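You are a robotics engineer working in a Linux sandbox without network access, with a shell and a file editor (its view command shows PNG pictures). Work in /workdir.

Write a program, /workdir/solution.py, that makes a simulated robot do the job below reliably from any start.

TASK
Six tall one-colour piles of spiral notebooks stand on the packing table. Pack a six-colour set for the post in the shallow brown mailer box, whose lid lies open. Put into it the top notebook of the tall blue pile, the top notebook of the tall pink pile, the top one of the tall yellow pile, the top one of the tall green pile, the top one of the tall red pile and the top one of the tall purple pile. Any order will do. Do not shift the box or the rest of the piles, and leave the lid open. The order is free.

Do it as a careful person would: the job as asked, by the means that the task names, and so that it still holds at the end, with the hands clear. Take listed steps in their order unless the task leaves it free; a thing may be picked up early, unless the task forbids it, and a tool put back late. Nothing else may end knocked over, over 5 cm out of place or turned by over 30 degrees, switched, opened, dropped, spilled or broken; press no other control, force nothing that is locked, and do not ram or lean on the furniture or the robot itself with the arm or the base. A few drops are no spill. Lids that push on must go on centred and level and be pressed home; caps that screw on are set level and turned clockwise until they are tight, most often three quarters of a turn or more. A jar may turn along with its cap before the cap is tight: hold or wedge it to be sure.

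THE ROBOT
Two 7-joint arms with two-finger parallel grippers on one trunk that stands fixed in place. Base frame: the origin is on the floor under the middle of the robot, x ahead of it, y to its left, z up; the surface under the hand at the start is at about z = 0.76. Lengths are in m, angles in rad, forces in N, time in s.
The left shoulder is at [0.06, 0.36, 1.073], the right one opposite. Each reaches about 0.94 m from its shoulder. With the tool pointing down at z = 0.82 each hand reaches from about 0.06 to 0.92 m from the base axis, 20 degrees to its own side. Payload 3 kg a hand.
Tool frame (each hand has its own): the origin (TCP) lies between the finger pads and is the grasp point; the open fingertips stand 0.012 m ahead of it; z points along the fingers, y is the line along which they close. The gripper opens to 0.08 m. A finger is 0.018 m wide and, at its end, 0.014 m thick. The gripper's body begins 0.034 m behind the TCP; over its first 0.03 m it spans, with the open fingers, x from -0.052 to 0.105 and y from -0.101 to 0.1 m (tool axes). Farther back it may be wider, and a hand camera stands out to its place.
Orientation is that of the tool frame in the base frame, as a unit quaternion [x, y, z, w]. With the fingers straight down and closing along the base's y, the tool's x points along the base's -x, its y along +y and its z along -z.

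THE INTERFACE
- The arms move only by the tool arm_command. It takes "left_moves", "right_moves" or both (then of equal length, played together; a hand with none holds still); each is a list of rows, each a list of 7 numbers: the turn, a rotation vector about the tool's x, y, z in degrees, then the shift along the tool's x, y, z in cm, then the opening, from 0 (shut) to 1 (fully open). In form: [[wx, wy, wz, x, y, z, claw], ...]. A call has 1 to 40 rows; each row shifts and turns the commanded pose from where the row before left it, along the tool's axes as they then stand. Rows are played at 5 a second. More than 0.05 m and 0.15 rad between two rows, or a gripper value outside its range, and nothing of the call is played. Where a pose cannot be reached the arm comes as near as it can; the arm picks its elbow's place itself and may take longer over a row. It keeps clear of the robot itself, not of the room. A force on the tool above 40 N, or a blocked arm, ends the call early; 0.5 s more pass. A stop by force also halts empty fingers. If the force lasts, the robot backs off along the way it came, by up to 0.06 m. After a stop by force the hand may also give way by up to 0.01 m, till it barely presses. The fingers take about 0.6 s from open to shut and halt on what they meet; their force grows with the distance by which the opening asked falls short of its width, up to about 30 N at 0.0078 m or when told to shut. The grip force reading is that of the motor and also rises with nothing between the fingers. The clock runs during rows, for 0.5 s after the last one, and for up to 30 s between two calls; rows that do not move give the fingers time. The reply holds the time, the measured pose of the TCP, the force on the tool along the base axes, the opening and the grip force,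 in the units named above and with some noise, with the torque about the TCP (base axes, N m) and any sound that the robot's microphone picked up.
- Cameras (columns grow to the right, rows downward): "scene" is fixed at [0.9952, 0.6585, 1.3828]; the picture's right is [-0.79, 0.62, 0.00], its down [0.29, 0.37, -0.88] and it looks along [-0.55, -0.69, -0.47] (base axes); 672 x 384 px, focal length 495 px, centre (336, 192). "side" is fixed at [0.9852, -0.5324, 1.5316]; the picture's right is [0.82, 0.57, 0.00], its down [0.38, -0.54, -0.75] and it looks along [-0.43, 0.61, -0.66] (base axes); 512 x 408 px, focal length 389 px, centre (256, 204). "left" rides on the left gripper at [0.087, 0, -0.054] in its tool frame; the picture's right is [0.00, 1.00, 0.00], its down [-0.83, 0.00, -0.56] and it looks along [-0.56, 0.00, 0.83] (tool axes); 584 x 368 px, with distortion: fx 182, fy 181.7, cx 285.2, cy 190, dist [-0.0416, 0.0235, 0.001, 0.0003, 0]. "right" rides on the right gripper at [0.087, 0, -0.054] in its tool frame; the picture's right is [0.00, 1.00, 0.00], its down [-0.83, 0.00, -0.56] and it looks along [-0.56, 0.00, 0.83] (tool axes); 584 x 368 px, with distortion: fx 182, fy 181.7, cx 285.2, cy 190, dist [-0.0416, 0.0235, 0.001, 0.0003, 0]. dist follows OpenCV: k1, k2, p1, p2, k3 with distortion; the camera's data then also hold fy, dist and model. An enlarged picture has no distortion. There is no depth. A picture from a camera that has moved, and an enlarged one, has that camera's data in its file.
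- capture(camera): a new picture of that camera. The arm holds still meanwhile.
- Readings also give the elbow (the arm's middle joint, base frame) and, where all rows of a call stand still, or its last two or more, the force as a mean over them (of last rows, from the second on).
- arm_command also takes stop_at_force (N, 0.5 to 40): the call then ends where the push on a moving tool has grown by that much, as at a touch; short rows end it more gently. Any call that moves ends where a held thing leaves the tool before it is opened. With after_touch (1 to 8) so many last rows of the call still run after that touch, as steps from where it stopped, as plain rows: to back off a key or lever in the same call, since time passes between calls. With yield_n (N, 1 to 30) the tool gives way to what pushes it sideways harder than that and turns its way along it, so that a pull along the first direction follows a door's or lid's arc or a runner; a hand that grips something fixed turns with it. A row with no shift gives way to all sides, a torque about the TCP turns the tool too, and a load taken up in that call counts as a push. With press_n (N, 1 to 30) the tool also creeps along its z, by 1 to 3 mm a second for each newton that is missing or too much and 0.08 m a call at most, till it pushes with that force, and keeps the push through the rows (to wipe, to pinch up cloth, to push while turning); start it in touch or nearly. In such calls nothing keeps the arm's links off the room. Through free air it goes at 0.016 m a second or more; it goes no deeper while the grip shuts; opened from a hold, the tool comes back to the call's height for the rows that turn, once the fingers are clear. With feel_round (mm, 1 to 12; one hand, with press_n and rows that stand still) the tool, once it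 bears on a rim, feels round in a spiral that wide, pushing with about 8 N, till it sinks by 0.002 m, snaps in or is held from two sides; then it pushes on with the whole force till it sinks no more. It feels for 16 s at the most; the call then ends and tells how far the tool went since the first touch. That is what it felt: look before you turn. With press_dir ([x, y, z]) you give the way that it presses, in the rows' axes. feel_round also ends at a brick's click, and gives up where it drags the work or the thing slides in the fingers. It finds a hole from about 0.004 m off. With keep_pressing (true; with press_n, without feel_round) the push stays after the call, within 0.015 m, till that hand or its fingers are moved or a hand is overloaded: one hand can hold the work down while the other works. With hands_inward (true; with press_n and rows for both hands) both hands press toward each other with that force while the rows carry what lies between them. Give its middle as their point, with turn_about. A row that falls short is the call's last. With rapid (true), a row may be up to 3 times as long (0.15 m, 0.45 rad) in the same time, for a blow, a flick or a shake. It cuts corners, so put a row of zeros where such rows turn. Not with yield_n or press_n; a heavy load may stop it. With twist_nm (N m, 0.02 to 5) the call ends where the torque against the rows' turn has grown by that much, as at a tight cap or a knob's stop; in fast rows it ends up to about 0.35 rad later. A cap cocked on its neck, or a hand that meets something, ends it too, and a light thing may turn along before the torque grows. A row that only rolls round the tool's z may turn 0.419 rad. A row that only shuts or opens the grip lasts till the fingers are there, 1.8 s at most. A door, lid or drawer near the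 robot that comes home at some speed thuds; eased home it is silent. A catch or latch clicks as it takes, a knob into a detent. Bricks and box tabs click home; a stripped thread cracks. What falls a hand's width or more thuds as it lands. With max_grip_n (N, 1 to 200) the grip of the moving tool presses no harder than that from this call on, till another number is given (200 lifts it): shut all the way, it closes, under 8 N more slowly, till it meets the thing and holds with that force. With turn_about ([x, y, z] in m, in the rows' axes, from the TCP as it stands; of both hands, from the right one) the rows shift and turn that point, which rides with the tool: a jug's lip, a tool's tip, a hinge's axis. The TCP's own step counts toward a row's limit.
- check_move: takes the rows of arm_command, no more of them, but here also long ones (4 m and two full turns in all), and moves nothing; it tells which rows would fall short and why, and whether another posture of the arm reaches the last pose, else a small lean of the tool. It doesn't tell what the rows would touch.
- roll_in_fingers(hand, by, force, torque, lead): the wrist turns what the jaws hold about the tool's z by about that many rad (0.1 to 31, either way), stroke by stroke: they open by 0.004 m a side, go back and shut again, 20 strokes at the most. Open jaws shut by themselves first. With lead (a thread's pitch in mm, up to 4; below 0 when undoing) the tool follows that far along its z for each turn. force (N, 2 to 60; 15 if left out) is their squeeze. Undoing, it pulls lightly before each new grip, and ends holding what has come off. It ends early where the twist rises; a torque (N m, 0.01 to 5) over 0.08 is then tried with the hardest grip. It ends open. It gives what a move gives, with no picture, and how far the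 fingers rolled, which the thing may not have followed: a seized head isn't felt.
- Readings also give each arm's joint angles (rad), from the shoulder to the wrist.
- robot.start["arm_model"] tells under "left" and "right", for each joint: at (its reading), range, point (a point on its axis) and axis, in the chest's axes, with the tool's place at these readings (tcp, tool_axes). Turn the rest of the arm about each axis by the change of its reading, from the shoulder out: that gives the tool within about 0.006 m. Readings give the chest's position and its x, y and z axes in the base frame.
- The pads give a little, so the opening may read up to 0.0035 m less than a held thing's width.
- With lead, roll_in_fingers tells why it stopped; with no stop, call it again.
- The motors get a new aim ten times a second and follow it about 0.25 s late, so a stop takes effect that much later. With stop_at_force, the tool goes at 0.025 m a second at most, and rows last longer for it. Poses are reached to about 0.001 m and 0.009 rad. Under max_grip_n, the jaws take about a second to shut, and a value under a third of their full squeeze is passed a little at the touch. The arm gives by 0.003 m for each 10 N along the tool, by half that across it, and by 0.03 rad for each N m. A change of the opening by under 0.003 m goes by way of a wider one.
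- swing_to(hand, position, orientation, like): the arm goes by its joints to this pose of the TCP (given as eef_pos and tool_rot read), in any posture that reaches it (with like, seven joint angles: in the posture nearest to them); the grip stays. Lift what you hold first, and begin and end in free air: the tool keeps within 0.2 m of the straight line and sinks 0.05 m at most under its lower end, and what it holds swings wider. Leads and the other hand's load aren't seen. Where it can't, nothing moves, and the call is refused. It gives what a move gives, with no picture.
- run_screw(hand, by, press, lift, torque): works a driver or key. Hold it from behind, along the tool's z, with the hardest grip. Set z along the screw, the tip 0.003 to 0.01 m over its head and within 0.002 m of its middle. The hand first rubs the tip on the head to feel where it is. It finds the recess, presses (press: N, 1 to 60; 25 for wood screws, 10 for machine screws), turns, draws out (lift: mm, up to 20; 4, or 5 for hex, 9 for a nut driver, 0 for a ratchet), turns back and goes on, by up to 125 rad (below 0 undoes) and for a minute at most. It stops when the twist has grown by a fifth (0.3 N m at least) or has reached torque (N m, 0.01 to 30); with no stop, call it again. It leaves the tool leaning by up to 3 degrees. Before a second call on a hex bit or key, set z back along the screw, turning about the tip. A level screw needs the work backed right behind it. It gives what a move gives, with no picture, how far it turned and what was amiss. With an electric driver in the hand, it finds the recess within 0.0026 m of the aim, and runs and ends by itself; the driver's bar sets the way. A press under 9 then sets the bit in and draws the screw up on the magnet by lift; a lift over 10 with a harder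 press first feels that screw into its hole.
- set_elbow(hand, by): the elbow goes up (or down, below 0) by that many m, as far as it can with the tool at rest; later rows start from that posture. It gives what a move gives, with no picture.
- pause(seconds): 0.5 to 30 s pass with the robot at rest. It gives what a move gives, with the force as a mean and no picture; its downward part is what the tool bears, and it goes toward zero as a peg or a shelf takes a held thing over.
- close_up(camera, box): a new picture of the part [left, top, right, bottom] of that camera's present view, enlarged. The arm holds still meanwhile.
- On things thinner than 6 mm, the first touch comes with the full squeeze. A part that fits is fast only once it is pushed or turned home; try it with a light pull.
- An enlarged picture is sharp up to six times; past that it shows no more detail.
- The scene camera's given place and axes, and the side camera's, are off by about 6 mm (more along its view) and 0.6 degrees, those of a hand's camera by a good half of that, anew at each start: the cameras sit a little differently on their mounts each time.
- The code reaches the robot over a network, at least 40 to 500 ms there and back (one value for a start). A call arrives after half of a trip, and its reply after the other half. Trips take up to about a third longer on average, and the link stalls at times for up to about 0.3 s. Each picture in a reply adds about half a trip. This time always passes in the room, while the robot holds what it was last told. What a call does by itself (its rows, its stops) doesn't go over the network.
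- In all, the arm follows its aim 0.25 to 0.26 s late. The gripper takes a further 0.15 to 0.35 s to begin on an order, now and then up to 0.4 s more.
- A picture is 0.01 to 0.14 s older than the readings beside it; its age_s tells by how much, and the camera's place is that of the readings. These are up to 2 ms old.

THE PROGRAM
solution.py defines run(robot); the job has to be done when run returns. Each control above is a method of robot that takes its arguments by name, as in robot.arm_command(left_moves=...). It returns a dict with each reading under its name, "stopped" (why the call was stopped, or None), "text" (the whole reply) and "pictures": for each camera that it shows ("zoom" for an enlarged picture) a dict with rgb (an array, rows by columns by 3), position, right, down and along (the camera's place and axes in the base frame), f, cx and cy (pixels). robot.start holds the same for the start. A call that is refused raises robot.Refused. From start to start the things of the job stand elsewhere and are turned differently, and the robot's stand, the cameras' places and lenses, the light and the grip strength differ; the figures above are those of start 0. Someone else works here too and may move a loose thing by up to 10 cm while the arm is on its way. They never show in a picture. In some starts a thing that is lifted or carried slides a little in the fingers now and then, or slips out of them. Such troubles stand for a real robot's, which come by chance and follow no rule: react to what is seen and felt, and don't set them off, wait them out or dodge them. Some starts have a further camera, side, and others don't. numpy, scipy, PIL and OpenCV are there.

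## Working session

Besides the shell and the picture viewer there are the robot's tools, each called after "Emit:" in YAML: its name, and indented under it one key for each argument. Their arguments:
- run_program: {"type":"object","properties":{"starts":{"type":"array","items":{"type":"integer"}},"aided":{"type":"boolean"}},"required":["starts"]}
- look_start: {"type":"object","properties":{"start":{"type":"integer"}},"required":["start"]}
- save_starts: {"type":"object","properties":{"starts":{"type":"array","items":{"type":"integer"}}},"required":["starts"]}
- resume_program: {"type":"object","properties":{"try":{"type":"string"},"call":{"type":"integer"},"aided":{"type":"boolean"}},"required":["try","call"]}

Start 0 reads:
time_s: 0.0
left_eef_pos: [0.503, 0.279, 1.2155]
left_tool_rot: [0.0, 1.0, 0.0, 0.0]
left_force: [0.5, -0.4, 0.9]
left_torque: [0.03, -0.04, -0.01]
left_grip_width: 0.0802
left_grasp_force: 0.0
left_joint angles: [0.075, -0.349, 0.089, 2.068, 0.03, 1.421, 0.154]
left_elbow: [0.0281, 0.3548, 1.3979]
right_eef_pos: [0.5379, -0.2688, 1.1805]
right_tool_rot: [0.0, 1.0, 0.0, 0.0]
right_force: [-0.7, 0.1, 0.1]
right_torque: [0.04, -0.01, -0.01]
right_grip_width: 0.08
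right_grasp_force: 0.2
right_joint angles: [0.086, -0.237, 0.093, 2.051, 0.023, 1.328, 0.171]
right_elbow: [0.0628, -0.355, 1.4006]
chest position: [-0.0, -0.0, 1.073]
chest axes: [[1.0, 0.0, 0.0], [0.0, 1.0, 0.0], [0.0, 0.0, 1.0]]
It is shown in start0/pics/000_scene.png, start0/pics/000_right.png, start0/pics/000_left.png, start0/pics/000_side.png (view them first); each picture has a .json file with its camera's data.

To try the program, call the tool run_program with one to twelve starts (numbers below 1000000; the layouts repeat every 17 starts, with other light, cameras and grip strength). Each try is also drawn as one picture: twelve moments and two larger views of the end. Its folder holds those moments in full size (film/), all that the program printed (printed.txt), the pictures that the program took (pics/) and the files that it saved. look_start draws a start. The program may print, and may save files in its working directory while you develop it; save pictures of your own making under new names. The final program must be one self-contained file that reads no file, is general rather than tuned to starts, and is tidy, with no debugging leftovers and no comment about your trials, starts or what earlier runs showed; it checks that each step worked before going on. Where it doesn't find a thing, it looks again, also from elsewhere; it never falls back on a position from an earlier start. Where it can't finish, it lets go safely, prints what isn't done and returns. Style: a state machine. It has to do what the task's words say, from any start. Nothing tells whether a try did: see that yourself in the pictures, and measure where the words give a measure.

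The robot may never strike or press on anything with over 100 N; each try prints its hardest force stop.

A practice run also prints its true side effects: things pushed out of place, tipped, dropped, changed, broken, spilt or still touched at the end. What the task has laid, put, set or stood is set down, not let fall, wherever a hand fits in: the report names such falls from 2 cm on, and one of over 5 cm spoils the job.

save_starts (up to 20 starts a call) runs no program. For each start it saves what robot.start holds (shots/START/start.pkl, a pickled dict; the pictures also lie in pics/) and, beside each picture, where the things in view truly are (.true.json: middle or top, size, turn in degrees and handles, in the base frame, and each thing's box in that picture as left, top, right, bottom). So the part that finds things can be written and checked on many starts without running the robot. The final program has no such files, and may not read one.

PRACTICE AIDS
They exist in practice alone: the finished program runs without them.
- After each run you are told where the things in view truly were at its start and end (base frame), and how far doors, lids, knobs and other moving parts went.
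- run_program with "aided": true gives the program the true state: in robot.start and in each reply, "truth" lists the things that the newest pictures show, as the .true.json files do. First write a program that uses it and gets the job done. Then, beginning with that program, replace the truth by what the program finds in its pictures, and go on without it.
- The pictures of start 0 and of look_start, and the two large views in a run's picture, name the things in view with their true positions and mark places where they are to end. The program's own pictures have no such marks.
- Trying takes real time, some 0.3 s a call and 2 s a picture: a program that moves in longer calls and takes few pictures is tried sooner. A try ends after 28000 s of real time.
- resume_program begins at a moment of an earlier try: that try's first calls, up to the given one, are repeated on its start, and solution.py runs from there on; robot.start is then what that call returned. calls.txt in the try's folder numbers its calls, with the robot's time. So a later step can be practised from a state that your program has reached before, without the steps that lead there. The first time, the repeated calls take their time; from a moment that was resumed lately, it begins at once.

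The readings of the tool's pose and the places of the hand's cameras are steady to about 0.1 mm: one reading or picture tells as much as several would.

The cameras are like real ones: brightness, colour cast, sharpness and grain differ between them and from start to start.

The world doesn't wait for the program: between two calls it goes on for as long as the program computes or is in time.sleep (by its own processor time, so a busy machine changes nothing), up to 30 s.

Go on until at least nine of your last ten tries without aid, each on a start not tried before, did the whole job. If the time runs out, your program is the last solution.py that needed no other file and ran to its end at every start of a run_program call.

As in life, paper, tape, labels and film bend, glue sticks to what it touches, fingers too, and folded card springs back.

```bash
cd /workdir && ls -laR . | head -50 && cat start0/pics/*.json; nproc; free -g; python3 -c "import cv2, numpy, scipy; print(cv2.__version__, numpy.__version__, scipy.__version__)"
```

```text
.:
total 16
drwxr-xr-x  4 agent agent 4096 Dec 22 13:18 .
drwxr-xr-x 22 root  root  4096 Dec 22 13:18 ..
drwxr-xr-x  2 agent agent 4096 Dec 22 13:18 pics
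drwxr-xr-x  3 agent agent 4096 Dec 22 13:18 start0

./pics:
total 8
drwxr-xr-x 2 agent agent 4096 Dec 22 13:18 .
drwxr-xr-x 4 agent agent 4096 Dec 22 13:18 ..

./start0:
total 12
drwxr-xr-x 3 agent agent 4096 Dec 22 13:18 .
drwxr-xr-x 4 agent agent 4096 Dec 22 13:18 ..
drwxr-xr-x 2 agent agent 4096 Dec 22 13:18 pics

./start0/pics:
total 1376
drwxr-xr-x 2 agent agent   4096 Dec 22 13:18 .
drwxr-xr-x 3 agent agent   4096 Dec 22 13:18 ..
-rw-r--r-- 1 agent agent    274 Jan  1  1970 000_left.json
-rw-r--r-- 1 agent agent 330223 Jan  1  1970 000_left.png
-rw-r--r-- 1 agent agent    272 Jan  1  1970 000_right.json
-rw-r--r-- 1 agent agent 298252 Jan  1  1970 000_right.png
-rw-r--r-- 1 agent agent    198 Jan  1  1970 000_scene.json
-rw-r--r-- 1 agent agent 416434 Jan  1  1970 000_scene.png
-rw-r--r-- 1 agent agent    198 Jan  1  1970 000_side.json
-rw-r--r-- 1 agent agent 334877 Jan  1  1970 000_side.png
{"position": [0.4163, 0.2784, 1.2683], "right": [0.0004, 1.0, -0.0004], "down": [0.8261, -0.0001, 0.5636], "along": [0.5636, -0.0006, -0.8261], "f": 182.0, "cx": 285.2, "cy": 190.0, "fy": 181.7, "dist": [-0.0416, 0.0235, 0.001, 0.0003, 0], "model": "radial", "age_s": 0.022}{"position": [0.4508, -0.2686, 1.2341], "right": [0.0001, 1.0, -0.0003], "down": [0.826, 0.0001, 0.5637], "along": [0.5637, -0.0003, -0.826], "f": 182.0, "cx": 285.2, "cy": 190.0, "fy": 181.7, "dist": [-0.0416, 0.0235, 0.001, 0.0003, 0], "model": "radial", "age_s": 0.026}{"position": [0.9952, 0.6585, 1.3828], "right": [-0.7852, 0.6192, 0.0], "down": [0.2925, 0.3709, -0.8814], "along": [-0.5458, -0.6921, -0.4724], "f": 495.4, "cx": 336.0, "cy": 192.0, "age_s": 0.037}{"position": [0.9852, -0.5324, 1.5316], "right": [0.8185, 0.5745, 0.0], "down": [0.3803, -0.5419, -0.7495], "along": [-0.4306, 0.6134, -0.6621],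 "f": 388.9, "cx": 256.0, "cy": 204.0, "age_s": 0.018}2
               total        used        free      shared  buff/cache   available
Mem:               3           0           3           0           0           3
Swap:              0           0           0
4.12.0 2.3.5 1.16.1
```

View /workdir/start0/pics/000_scene.png

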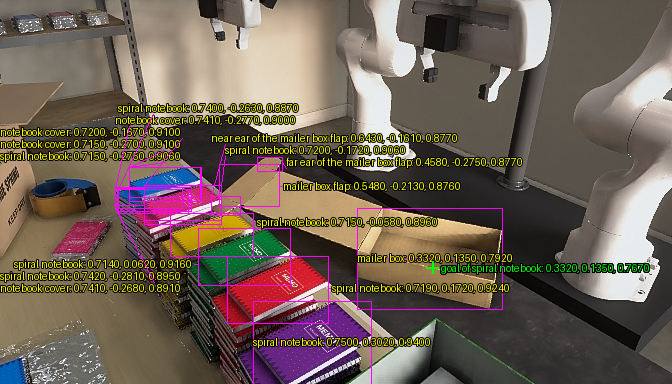

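View /workdir/start0/pics/000_right.png

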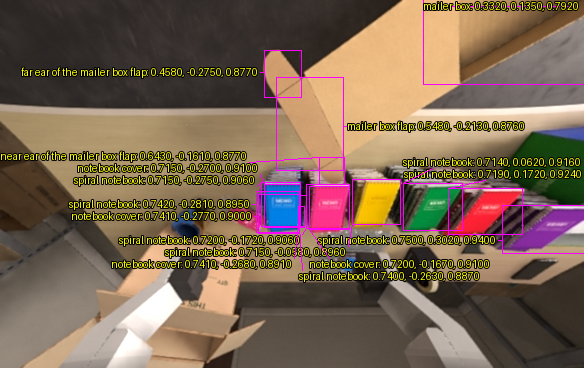

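View /workdir/start0/pics/000_left.png

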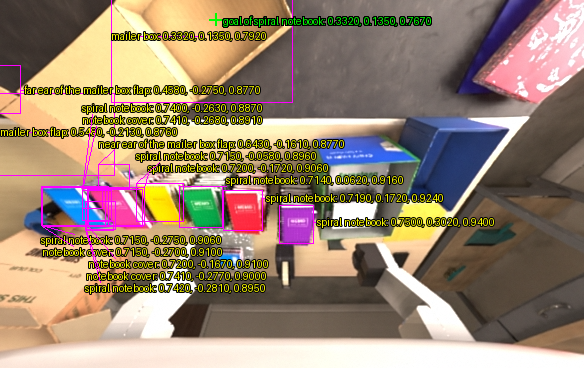

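View /workdir/start0/pics/000_side.png

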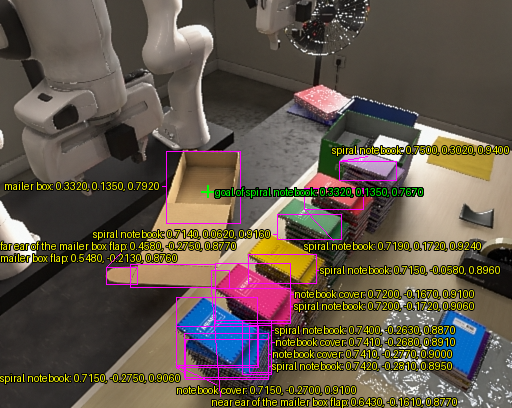

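Emit:
save_starts:
  starts: [0,1,2,3,4,5,6,7,8,9,10,11,12,13,14,15,16]

```text
shots/0: start.pkl, pics/000_scene.true.json, pics/000_right.true.json, pics/000_left.true.json, pics/000_side.true.json
shots/1: start.pkl, pics/000_scene.true.json, pics/000_right.true.json, pics/000_left.true.json, pics/000_side.true.json
shots/2: start.pkl, pics/000_scene.true.json, pics/000_right.true.json, pics/000_left.true.json, pics/000_side.true.json
shots/3: start.pkl, pics/000_scene.true.json, pics/000_right.true.json, pics/000_left.true.json, pics/000_side.true.json
shots/4: start.pkl, pics/000_scene.true.json, pics/000_right.true.json, pics/000_left.true.json, pics/000_side.true.json
shots/5: start.pkl, pics/000_scene.true.json, pics/000_right.true.json, pics/000_left.true.json, pics/000_side.true.json
shots/6: start.pkl, pics/000_scene.true.json, pics/000_right.true.json, pics/000_left.true.json, pics/000_side.true.json
shots/7: start.pkl, pics/000_scene.true.json, pics/000_right.true.json, pics/000_left.true.json, pics/000_side.true.json
shots/8: start.pkl, pics/000_scene.true.json, pics/000_right.true.json, pics/000_left.true.json, pics/000_side.true.json
shots/9: start.pkl, pics/000_scene.true.json, pics/000_right.true.json, pics/000_left.true.json, pics/000_side.true.json
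shots/10: start.pkl, pics/000_scene.true.json, pics/000_right.true.json, pics/000_left.true.json, pics/000_side.true.json
shots/11: start.pkl, pics/000_scene.true.json, pics/000_right.true.json, pics/000_left.true.json, pics/000_side.true.json
shots/12: start.pkl, pics/000_scene.true.json, pics/000_right.true.json, pics/000_left.true.json, pics/000_side.true.json
shots/13: start.pkl, pics/000_scene.true.json, pics/000_right.true.json, pics/000_left.true.json, pics/000_side.true.json
shots/14: start.pkl, pics/000_scene.true.json, pics/000_right.true.json, pics/000_left.true.json, pics/000_side.true.json
shots/15: start.pkl, pics/000_scene.true.json, pics/000_right.true.json, pics/000_left.true.json, pics/000_side.true.json
shots/16: start.pkl, pics/000_scene.true.json, pics/000_right.true.json, pics/000_left.true.json, pics/000_side.true.json
```

```bash
cd /workdir && ls -R shots/0 && for c in scene left right side; do echo $c; cat shots/0/pics/000_$c.true.json; echo; done; python3 -c "
import pickle
s=pickle.load(open('shots/0/start.pkl','rb'))
for k,v in s.items():
    if k=='pictures':
        for c,p in v.items(): print(c,{a:(b if a!='rgb' else b.shape) for a,b in p.items()})
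    else: print(k,repr(v))
"
```

```text
shots/0:
pics
start.pkl

shots/0/pics:
000_left.json
000_left.png
000_left.true.json
000_right.json
000_right.png
000_right.true.json
000_scene.json
000_scene.png
000_scene.true.json
000_side.json
000_side.png
000_side.true.json
scene
{"time_s": 0.0, "things": [{"name": "spiral notebook", "centre": [0.75, 0.302, 0.94], "size": [0.082, 0.125, 0.012], "yaw": 90.0, "tilt": 2, "foot_top_z": [0.932, 0.949], "box": [253, 301, 371, 384]}, {"name": "mailer box", "centre": [0.332, 0.135, 0.792], "size": [0.26, 0.18, 0.064], "yaw": 122.0, "tilt": 0, "foot_top_z": [0.76, 0.824], "box": [357, 208, 502, 309]}, {"name": "spiral notebook", "centre": [0.719, 0.172, 0.924], "size": [0.082, 0.125, 0.012], "yaw": 90.0, "tilt": 1, "foot_top_z": [0.917, 0.931], "box": [227, 256, 328, 323]}, {"name": "spiral notebook", "centre": [0.714, 0.062, 0.916], "size": [0.082, 0.125, 0.012], "yaw": 90.0, "tilt": 4, "foot_top_z": [0.907, 0.925], "box": [198, 228, 290, 285]}, {"name": "spiral notebook", "centre": [0.715, -0.275, 0.906], "size": [0.082, 0.125, 0.012], "yaw": 90.0, "tilt": 1, "foot_top_z": [0.899, 0.913], "box": [129, 167, 201, 201]}, {"name": "spiral notebook", "centre": [0.72, -0.172, 0.906], "size": [0.082, 0.125, 0.012], "yaw": 90.0, "tilt": 1, "foot_top_z": [0.899, 0.913], "box": [144, 185, 221, 224]}, {"name": "spiral notebook", "centre": [0.715, -0.058, 0.896], "size": [0.082, 0.125, 0.012], "yaw": 90.0, "tilt": 2, "foot_top_z": [0.889, 0.903], "box": [170, 213, 253, 256]}, {"name": "mailer box flap", "centre": [0.548, -0.213, 0.876], "handles": [[0.563, -0.238, 0.881]], "moves": "turns", "axis": [-0.85, -0.53, 0.0], "pivot": [0.532, -0.188, 0.871], "now": 0.0, "shut_open": [100.0, 0.0], "box": [219, 164, 279, 206]}, {"name": "far ear of the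 mailer box flap", "centre": [0.458, -0.275, 0.877], "handles": [[0.435, -0.29, 0.877]], "moves": "turns", "axis": [-0.52, 0.84, -0.17], "pivot": [0.462, -0.232, 0.871], "now": 0.0, "shut_open": [95.0, 0.0], "box": [257, 157, 282, 171]}, {"name": "notebook cover", "centre": [0.715, -0.27, 0.91], "handles": [[0.715, -0.234, 0.909]], "moves": "turns", "axis": [1.0, 0.0, 0.01], "pivot": [0.715, -0.31, 0.907], "now": -0.0, "shut_open": [0.0, 185.0], "box": [129, 167, 200, 197]}, {"name": "near ear of the mailer box flap", "centre": [0.643, -0.161, 0.877], "handles": [[0.667, -0.147, 0.877]], "moves": "turns", "axis": [0.52, -0.84, 0.17], "pivot": [0.603, -0.144, 0.871], "now": 0.0, "shut_open": [95.0, 0.0], "box": [211, 196, 240, 215]}, {"name": "notebook cover", "centre": [0.72, -0.167, 0.91], "handles": [[0.72, -0.131, 0.91]], "moves": "turns", "axis": [1.0, 0.0, 0.0], "pivot": [0.72, -0.207, 0.907], "now": -0.0, "shut_open": [0.0, 185.0], "box": [144, 185, 221, 220]}, {"name": "notebook cover", "centre": [0.741, -0.277, 0.9], "handles": [[0.734, -0.241, 0.901]], "moves": "turns", "axis": [0.98, 0.18, 0.0], "pivot": [0.748, -0.316, 0.894], "now": -0.0, "shut_open": [0.0, 185.0], "box": [115, 188, 144, 205]}, {"name": "spiral notebook", "centre": [0.742, -0.281, 0.895], "size": [0.082, 0.125, 0.012], "yaw": 100.0, "tilt": 2, "foot_top_z": [0.888, 0.903], "box": [115, 187, 182, 208]}, {"name": "notebook cover", "centre": [0.741, -0.268, 0.891], "handles": [[0.749, -0.303, 0.89]], "moves": "turns", "axis": [-0.98, -0.21, 0.0], "pivot": [0.733, -0.229, 0.888], "now": -0.0, "shut_open": [0.0, 185.0], "box": [117, 187, 191, 211]}, {"name": "spiral notebook", "centre": [0.74, -0.263, 0.887], "size": [0.082, 0.125, 0.012], "yaw": -78.0, "tilt": 2, "foot_top_z": [0.88, 0.895], "box":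 [118, 189, 188, 213]}]}
left
{"time_s": 0.0, "things": [{"name": "spiral notebook", "centre": [0.75, 0.302, 0.94], "size": [0.082, 0.125, 0.012], "yaw": 90.0, "tilt": 2, "foot_top_z": [0.932, 0.949], "box": [279, 205, 313, 243]}, {"name": "mailer box", "centre": [0.332, 0.135, 0.792], "size": [0.26, 0.18, 0.064], "yaw": 122.0, "tilt": 0, "foot_top_z": [0.76, 0.824], "box": [111, -26, 292, 102]}, {"name": "spiral notebook", "centre": [0.719, 0.172, 0.924], "size": [0.082, 0.125, 0.012], "yaw": 90.0, "tilt": 1, "foot_top_z": [0.917, 0.931], "box": [223, 190, 262, 230]}, {"name": "spiral notebook", "centre": [0.714, 0.062, 0.916], "size": [0.082, 0.125, 0.012], "yaw": 90.0, "tilt": 4, "foot_top_z": [0.907, 0.925], "box": [179, 186, 222, 227]}, {"name": "spiral notebook", "centre": [0.715, -0.275, 0.906], "size": [0.082, 0.125, 0.012], "yaw": 90.0, "tilt": 1, "foot_top_z": [0.899, 0.913], "box": [41, 186, 108, 225]}, {"name": "spiral notebook", "centre": [0.72, -0.172, 0.906], "size": [0.082, 0.125, 0.012], "yaw": 90.0, "tilt": 1, "foot_top_z": [0.899, 0.913], "box": [87, 187, 144, 225]}, {"name": "spiral notebook", "centre": [0.715, -0.058, 0.896], "size": [0.082, 0.125, 0.012], "yaw": 90.0, "tilt": 2, "foot_top_z": [0.889, 0.903], "box": [136, 183, 183, 221]}, {"name": "mailer box flap", "centre": [0.548, -0.213, 0.876], "handles": [[0.563, -0.238, 0.881]], "moves": "turns", "axis": [-0.85, -0.53, 0.0], "pivot": [0.532, -0.188, 0.871], "now": 0.0, "shut_open": [100.0, 0.0], "box": [-2, 93, 114, 175]}, {"name": "far ear of the mailer box flap", "centre": [0.458, -0.275, 0.877], "handles": [[0.435, -0.29, 0.877]], "moves": "turns", "axis": [-0.52, 0.84, -0.17], "pivot": [0.462, -0.232, 0.871], "now": 0.0, "shut_open": [95.0, 0.0], "box": [-57, 65, 20, 113]}, {"name": "notebook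 cover", "centre": [0.715, -0.27, 0.91], "handles": [[0.715, -0.234, 0.909]], "moves": "turns", "axis": [1.0, 0.0, 0.01], "pivot": [0.715, -0.31, 0.907], "now": -0.0, "shut_open": [0.0, 185.0], "box": [42, 187, 105, 226]}, {"name": "near ear of the mailer box flap", "centre": [0.643, -0.161, 0.877], "handles": [[0.667, -0.147, 0.877]], "moves": "turns", "axis": [0.52, -0.84, 0.17], "pivot": [0.603, -0.144, 0.871], "now": 0.0, "shut_open": [95.0, 0.0], "box": [98, 164, 129, 188]}, {"name": "notebook cover", "centre": [0.72, -0.167, 0.91], "handles": [[0.72, -0.131, 0.91]], "moves": "turns", "axis": [1.0, 0.0, 0.0], "pivot": [0.72, -0.207, 0.907], "now": -0.0, "shut_open": [0.0, 185.0], "box": [88, 189, 142, 226]}, {"name": "notebook cover", "centre": [0.741, -0.277, 0.9], "handles": [[0.734, -0.241, 0.901]], "moves": "turns", "axis": [0.98, 0.18, 0.0], "pivot": [0.748, -0.316, 0.894], "now": -0.0, "shut_open": [0.0, 185.0], "box": [86, 221, 113, 230]}, {"name": "spiral notebook", "centre": [0.742, -0.281, 0.895], "size": [0.082, 0.125, 0.012], "yaw": 100.0, "tilt": 2, "foot_top_z": [0.888, 0.903], "box": [85, 201, 115, 229]}, {"name": "notebook cover", "centre": [0.741, -0.268, 0.891], "handles": [[0.749, -0.303, 0.89]], "moves": "turns", "axis": [-0.98, -0.21, 0.0], "pivot": [0.733, -0.229, 0.888], "now": -0.0, "shut_open": [0.0, 185.0], "box": [82, 190, 111, 220]}, {"name": "spiral notebook", "centre": [0.74, -0.263, 0.887], "size": [0.082, 0.125, 0.012], "yaw": -78.0, "tilt": 2, "foot_top_z": [0.88, 0.895], "box": [82, 188, 102, 208]}]}
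right
{"time_s": 0.0, "things": [{"name": "spiral notebook", "centre": [0.75, 0.302, 0.94], "size": [0.082, 0.125, 0.012], "yaw": 90.0, "tilt": 2, "foot_top_z": [0.932, 0.949], "box": [502, 205, 604, 253]}, {"name": "mailer box", "centre": [0.332, 0.135, 0.792], "size": [0.26, 0.18, 0.064], "yaw": 122.0, "tilt": 0, "foot_top_z": [0.76, 0.824], "box": [423, -89, 726, 84]}, {"name": "spiral notebook", "centre": [0.719, 0.172, 0.924], "size": [0.082, 0.125, 0.012], "yaw": 90.0, "tilt": 1, "foot_top_z": [0.917, 0.931], "box": [448, 188, 522, 234]}, {"name": "spiral notebook", "centre": [0.714, 0.062, 0.916], "size": [0.082, 0.125, 0.012], "yaw": 90.0, "tilt": 4, "foot_top_z": [0.907, 0.925], "box": [403, 183, 462, 230]}, {"name": "spiral notebook", "centre": [0.715, -0.275, 0.906], "size": [0.082, 0.125, 0.012], "yaw": 90.0, "tilt": 1, "foot_top_z": [0.899, 0.913], "box": [261, 182, 300, 226]}, {"name": "spiral notebook", "centre": [0.72, -0.172, 0.906], "size": [0.082, 0.125, 0.012], "yaw": 90.0, "tilt": 1, "foot_top_z": [0.899, 0.913], "box": [306, 184, 349, 228]}, {"name": "spiral notebook", "centre": [0.715, -0.058, 0.896], "size": [0.082, 0.125, 0.012], "yaw": 90.0, "tilt": 2, "foot_top_z": [0.889, 0.903], "box": [352, 179, 400, 224]}, {"name": "mailer box flap", "centre": [0.548, -0.213, 0.876], "handles": [[0.563, -0.238, 0.881]], "moves": "turns", "axis": [-0.85, -0.53, 0.0], "pivot": [0.532, -0.188, 0.871], "now": 0.0, "shut_open": [100.0, 0.0], "box": [276, 77, 343, 170]}, {"name": "far ear of the mailer box flap", "centre": [0.458, -0.275, 0.877], "handles": [[0.435, -0.29, 0.877]], "moves": "turns", "axis": [-0.52, 0.84, -0.17], "pivot": [0.462, -0.232, 0.871], "now": 0.0, "shut_open": [95.0, 0.0], "box": [264, 50, 301, 97]}, {"name": "notebook cover", "centre":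 [0.715, -0.27, 0.91], "handles": [[0.715, -0.234, 0.909]], "moves": "turns", "axis": [1.0, 0.0, 0.01], "pivot": [0.715, -0.31, 0.907], "now": -0.0, "shut_open": [0.0, 185.0], "box": [264, 184, 300, 227]}, {"name": "near ear of the mailer box flap", "centre": [0.643, -0.161, 0.877], "handles": [[0.667, -0.147, 0.877]], "moves": "turns", "axis": [0.52, -0.84, 0.17], "pivot": [0.603, -0.144, 0.871], "now": 0.0, "shut_open": [95.0, 0.0], "box": [319, 157, 344, 184]}, {"name": "notebook cover", "centre": [0.72, -0.167, 0.91], "handles": [[0.72, -0.131, 0.91]], "moves": "turns", "axis": [1.0, 0.0, 0.0], "pivot": [0.72, -0.207, 0.907], "now": -0.0, "shut_open": [0.0, 185.0], "box": [309, 186, 349, 229]}, {"name": "notebook cover", "centre": [0.741, -0.277, 0.9], "handles": [[0.734, -0.241, 0.901]], "moves": "turns", "axis": [0.98, 0.18, 0.0], "pivot": [0.748, -0.316, 0.894], "now": -0.0, "shut_open": [0.0, 185.0], "box": [258, 194, 299, 233]}, {"name": "spiral notebook", "centre": [0.742, -0.281, 0.895], "size": [0.082, 0.125, 0.012], "yaw": 100.0, "tilt": 2, "foot_top_z": [0.888, 0.903], "box": [256, 191, 299, 232]}, {"name": "notebook cover", "centre": [0.741, -0.268, 0.891], "handles": [[0.749, -0.303, 0.89]], "moves": "turns", "axis": [-0.98, -0.21, 0.0], "pivot": [0.733, -0.229, 0.888], "now": -0.0, "shut_open": [0.0, 185.0], "box": [298, 206, 304, 227]}, {"name": "spiral notebook", "centre": [0.74, -0.263, 0.887], "size": [0.082, 0.125, 0.012], "yaw": -78.0, "tilt": 2, "foot_top_z": [0.88, 0.895], "box": [299, 195, 306, 226]}]}
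side
{"time_s": 0.0, "things": [{"name": "spiral notebook", "centre": [0.75, 0.302, 0.94], "size": [0.082, 0.125, 0.012], "yaw": 90.0, "tilt": 2, "foot_top_z": [0.932, 0.949], "box": [339, 161, 396, 180]}, {"name": "mailer box", "centre": [0.332, 0.135, 0.792], "size": [0.26, 0.18, 0.064], "yaw": 122.0, "tilt": 0, "foot_top_z": [0.76, 0.824], "box": [166, 151, 240, 223]}, {"name": "spiral notebook", "centre": [0.719, 0.172, 0.924], "size": [0.082, 0.125, 0.012], "yaw": 90.0, "tilt": 1, "foot_top_z": [0.917, 0.931], "box": [304, 188, 363, 209]}, {"name": "spiral notebook", "centre": [0.714, 0.062, 0.916], "size": [0.082, 0.125, 0.012], "yaw": 90.0, "tilt": 4, "foot_top_z": [0.907, 0.925], "box": [277, 214, 341, 239]}, {"name": "spiral notebook", "centre": [0.715, -0.275, 0.906], "size": [0.082, 0.125, 0.012], "yaw": 90.0, "tilt": 1, "foot_top_z": [0.899, 0.913], "box": [176, 326, 258, 367]}, {"name": "spiral notebook", "centre": [0.72, -0.172, 0.906], "size": [0.082, 0.125, 0.012], "yaw": 90.0, "tilt": 1, "foot_top_z": [0.899, 0.913], "box": [215, 288, 290, 323]}, {"name": "spiral notebook", "centre": [0.715, -0.058, 0.896], "size": [0.082, 0.125, 0.012], "yaw": 90.0, "tilt": 2, "foot_top_z": [0.889, 0.903], "box": [248, 254, 316, 283]}, {"name": "mailer box flap", "centre": [0.548, -0.213, 0.876], "handles": [[0.563, -0.238, 0.881]], "moves": "turns", "axis": [-0.85, -0.53, 0.0], "pivot": [0.532, -0.188, 0.871], "now": 0.0, "shut_open": [100.0, 0.0], "box": [130, 264, 215, 287]}, {"name": "far ear of the mailer box flap", "centre": [0.458, -0.275, 0.877], "handles": [[0.435, -0.29, 0.877]], "moves": "turns", "axis": [-0.52, 0.84, -0.17], "pivot": [0.462, -0.232, 0.871], "now": 0.0, "shut_open": [95.0, 0.0], "box": [106, 267, 137, 284]}, {"name": "notebook cover", "centre":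 [0.715, -0.27, 0.91], "handles": [[0.715, -0.234, 0.909]], "moves": "turns", "axis": [1.0, 0.0, 0.01], "pivot": [0.715, -0.31, 0.907], "now": -0.0, "shut_open": [0.0, 185.0], "box": [176, 297, 257, 365]}, {"name": "near ear of the mailer box flap", "centre": [0.643, -0.161, 0.877], "handles": [[0.667, -0.147, 0.877]], "moves": "turns", "axis": [0.52, -0.84, 0.17], "pivot": [0.603, -0.144, 0.871], "now": 0.0, "shut_open": [95.0, 0.0], "box": [211, 270, 229, 288]}, {"name": "notebook cover", "centre": [0.72, -0.167, 0.91], "handles": [[0.72, -0.131, 0.91]], "moves": "turns", "axis": [1.0, 0.0, 0.0], "pivot": [0.72, -0.207, 0.907], "now": -0.0, "shut_open": [0.0, 185.0], "box": [215, 263, 290, 320]}, {"name": "notebook cover", "centre": [0.741, -0.277, 0.9], "handles": [[0.734, -0.241, 0.901]], "moves": "turns", "axis": [0.98, 0.18, 0.0], "pivot": [0.748, -0.316, 0.894], "now": -0.0, "shut_open": [0.0, 185.0], "box": [184, 333, 268, 377]}, {"name": "spiral notebook", "centre": [0.742, -0.281, 0.895], "size": [0.082, 0.125, 0.012], "yaw": 100.0, "tilt": 2, "foot_top_z": [0.888, 0.903], "box": [185, 339, 268, 379]}, {"name": "notebook cover", "centre": [0.741, -0.268, 0.891], "handles": [[0.749, -0.303, 0.89]], "moves": "turns", "axis": [-0.98, -0.21, 0.0], "pivot": [0.733, -0.229, 0.888], "now": -0.0, "shut_open": [0.0, 185.0], "box": [249, 325, 271, 372]}, {"name": "spiral notebook", "centre": [0.74, -0.263, 0.887], "size": [0.082, 0.125, 0.012], "yaw": -78.0, "tilt": 2, "foot_top_z": [0.88, 0.895], "box": [242, 320, 271, 374]}]}
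stopped None
text 'time_s: 0.0\nleft_eef_pos: [0.503, 0.279, 1.2155]\nleft_tool_rot: [0.0, 1.0, 0.0, 0.0]\nleft_force: [0.5, -0.4, 0.9]\nleft_torque: [0.03, -0.04, -0.01]\nleft_grip_width: 0.0802\nleft_grasp_force: 0.0\nleft_joint angles: [0.075, -0.349, 0.089, 2.068, 0.03, 1.421, 0.154]\nleft_elbow: [0.0281, 0.3548, 1.3979]\nright_eef_pos: [0.5379, -0.2688, 1.1805]\nright_tool_rot: [0.0, 1.0, 0.0, 0.0]\nright_force: [-0.7, 0.1, 0.1]\nright_torque: [0.04, -0.01, -0.01]\nright_grip_width: 0.08\nright_grasp_force: 0.2\nright_joint angles: [0.086, -0.237, 0.093, 2.051, 0.023, 1.328, 0.171]\nright_elbow: [0.0628, -0.355, 1.4006]\nchest position: [-0.0, -0.0, 1.073]\nchest axes: [[1.0, 0.0, 0.0], [0.0, 1.0, 0.0], [0.0, 0.0, 1.0]]'
time_s 0.0
left_eef_pos [0.503, 0.279, 1.2155]
left_tool_rot [0.0, 1.0, 0.0, 0.0]
left_force [0.5, -0.4, 0.9]
left_torque [0.03, -0.04, -0.01]
left_grip_width 0.0802
left_grasp_force 0.0
left_joint angles [0.075, -0.349, 0.089, 2.068, 0.03, 1.421, 0.154]
left_elbow [0.0281, 0.3548, 1.3979]
right_eef_pos [0.5379, -0.2688, 1.1805]
right_tool_rot [0.0, 1.0, 0.0, 0.0]
right_force [-0.7, 0.1, 0.1]
right_torque [0.04, -0.01, -0.01]
right_grip_width 0.08
right_grasp_force 0.2
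right_joint angles [0.086, -0.237, 0.093, 2.051, 0.023, 1.328, 0.171]
right_elbow [0.0628, -0.355, 1.4006]
chest position [-0.0, -0.0, 1.073]
chest axes [[1.0, 0.0, 0.0], [0.0, 1.0, 0.0], [0.0, 0.0, 1.0]]
scene {'position': array([0.9952, 0.6585, 1.3828]), 'right': array([-0.7852,  0.6192,  0.    ]), 'down': array([ 0.2925,  0.3709, -0.8814]), 'along': array([-0.5458, -0.6921, -0.4724]), 'f': 495.4, 'cx': 336.0, 'cy': 192.0, 'age_s': 0.037, 'rgb': (384, 672, 3)}
right {'position': array([ 0.4508, -0.2686,  1.2341]), 'right': array([ 1.e-04,  1.e+00, -3.e-04]), 'down': array([8.260e-01, 1.000e-04, 5.637e-01]), 'along': array([ 5.637e-01, -3.000e-04, -8.260e-01]), 'f': 182.0, 'cx': 285.2, 'cy': 190.0, 'fy': 181.7, 'dist': array([-0.0416,  0.0235,  0.001 ,  0.0003,  0.    ]), 'model': 'radial', 'age_s': 0.026, 'rgb': (368, 584, 3)}
left {'position': array([0.4163, 0.2784, 1.2683]), 'right': array([ 4.e-04,  1.e+00, -4.e-04]), 'down': array([ 8.261e-01, -1.000e-04,  5.636e-01]), 'along': array([ 5.636e-01, -6.000e-04, -8.261e-01]), 'f': 182.0, 'cx': 285.2, 'cy': 190.0, 'fy': 181.7, 'dist': array([-0.0416,  0.0235,  0.001 ,  0.0003,  0.    ]), 'model': 'radial', 'age_s': 0.022, 'rgb': (368, 584, 3)}
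side {'position': array([ 0.9852, -0.5324,  1.5316]), 'right': array([0.8185, 0.5745, 0.    ]), 'down': array([ 0.3803, -0.5419, -0.7495]), 'along': array([-0.4306,  0.6134, -0.6621]), 'f': 388.9, 'cx': 256.0, 'cy': 204.0, 'age_s': 0.018, 'rgb': (408, 512, 3)}
arm_model {'left': {'at': [0.07505, -0.34837, 0.08831, 2.06752, 0.03037, 1.42157, 0.15341], 'range': [[-2.86234, 2.86234], [-1.72788, 1.72788], [-2.86234, 2.86234], [0.10472, 3.03687], [-2.86234, 2.86234], [-0.57596, 3.12414], [-3.64774, 2.07694]], 'point': [[0.06, 0.36, 0.0], [0.06, 0.36, 0.0], [-0.0476, 0.3681, 0.297], [0.0289, 0.355, 0.3251], [0.4159, 0.2926, 0.3494], [0.4159, 0.2926, 0.3494], [0.5029, 0.2792, 0.2424]], 'axis': [[0.0, 0.0, -1.0], [0.075, 0.9972, 0.0], [0.3404, -0.0256, -0.9399], [0.1574, 0.9871, 0.0301], [-0.9772, 0.1512, 0.1489], [0.153, 0.9882, 0.0001], [0.0002, -0.0001, 1.0]], 'slides': [False, False, False, False, False, False, False], 'tcp': [0.5029, 0.2792, 0.1424], 'tool_axes': [[-1.0, 0.0001, 0.0002], [0.0001, 1.0, 0.0001], [-0.0002, 0.0001, -1.0]]}, 'right': {'at': [0.085, -0.23806, 0.0932, 2.04989, 0.02269, 1.32872, 0.17017], 'range': [[-2.86234, 2.86234], [-1.72788, 1.72788], [-2.86234, 2.86234], [0.10472, 3.03687], [-2.86234, 2.86234], [-0.57596, 3.12414], [-3.64774, 2.07694]], 'point': [[0.06, -0.36, 0.0], [0.06, -0.36, 0.0], [-0.0143, -0.3663, 0.3071], [0.0646, -0.3519, 0.3265], [0.4512, -0.2836, 0.3145], [0.4512, -0.2836, 0.3145], [0.538, -0.2687, 0.2075]], 'axis': [[0.0, 0.0, 1.0], [-0.0849, 0.9964, 0.0], [-0.235, -0.02, 0.9718], [-0.1747, 0.9844, -0.022], [0.9568, 0.1644, -0.2397], [-0.1694, 0.9856, 0.0], [0.0001, 0.0, -1.0]], 'slides': [False, False, False, False, False, False, False], 'tcp': [0.538, -0.2687, 0.1075], 'tool_axes': [[-1.0, 0.0, -0.0001], [0.0, 1.0, 0.0], [0.0001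, 0.0, -1.0]]}}
```

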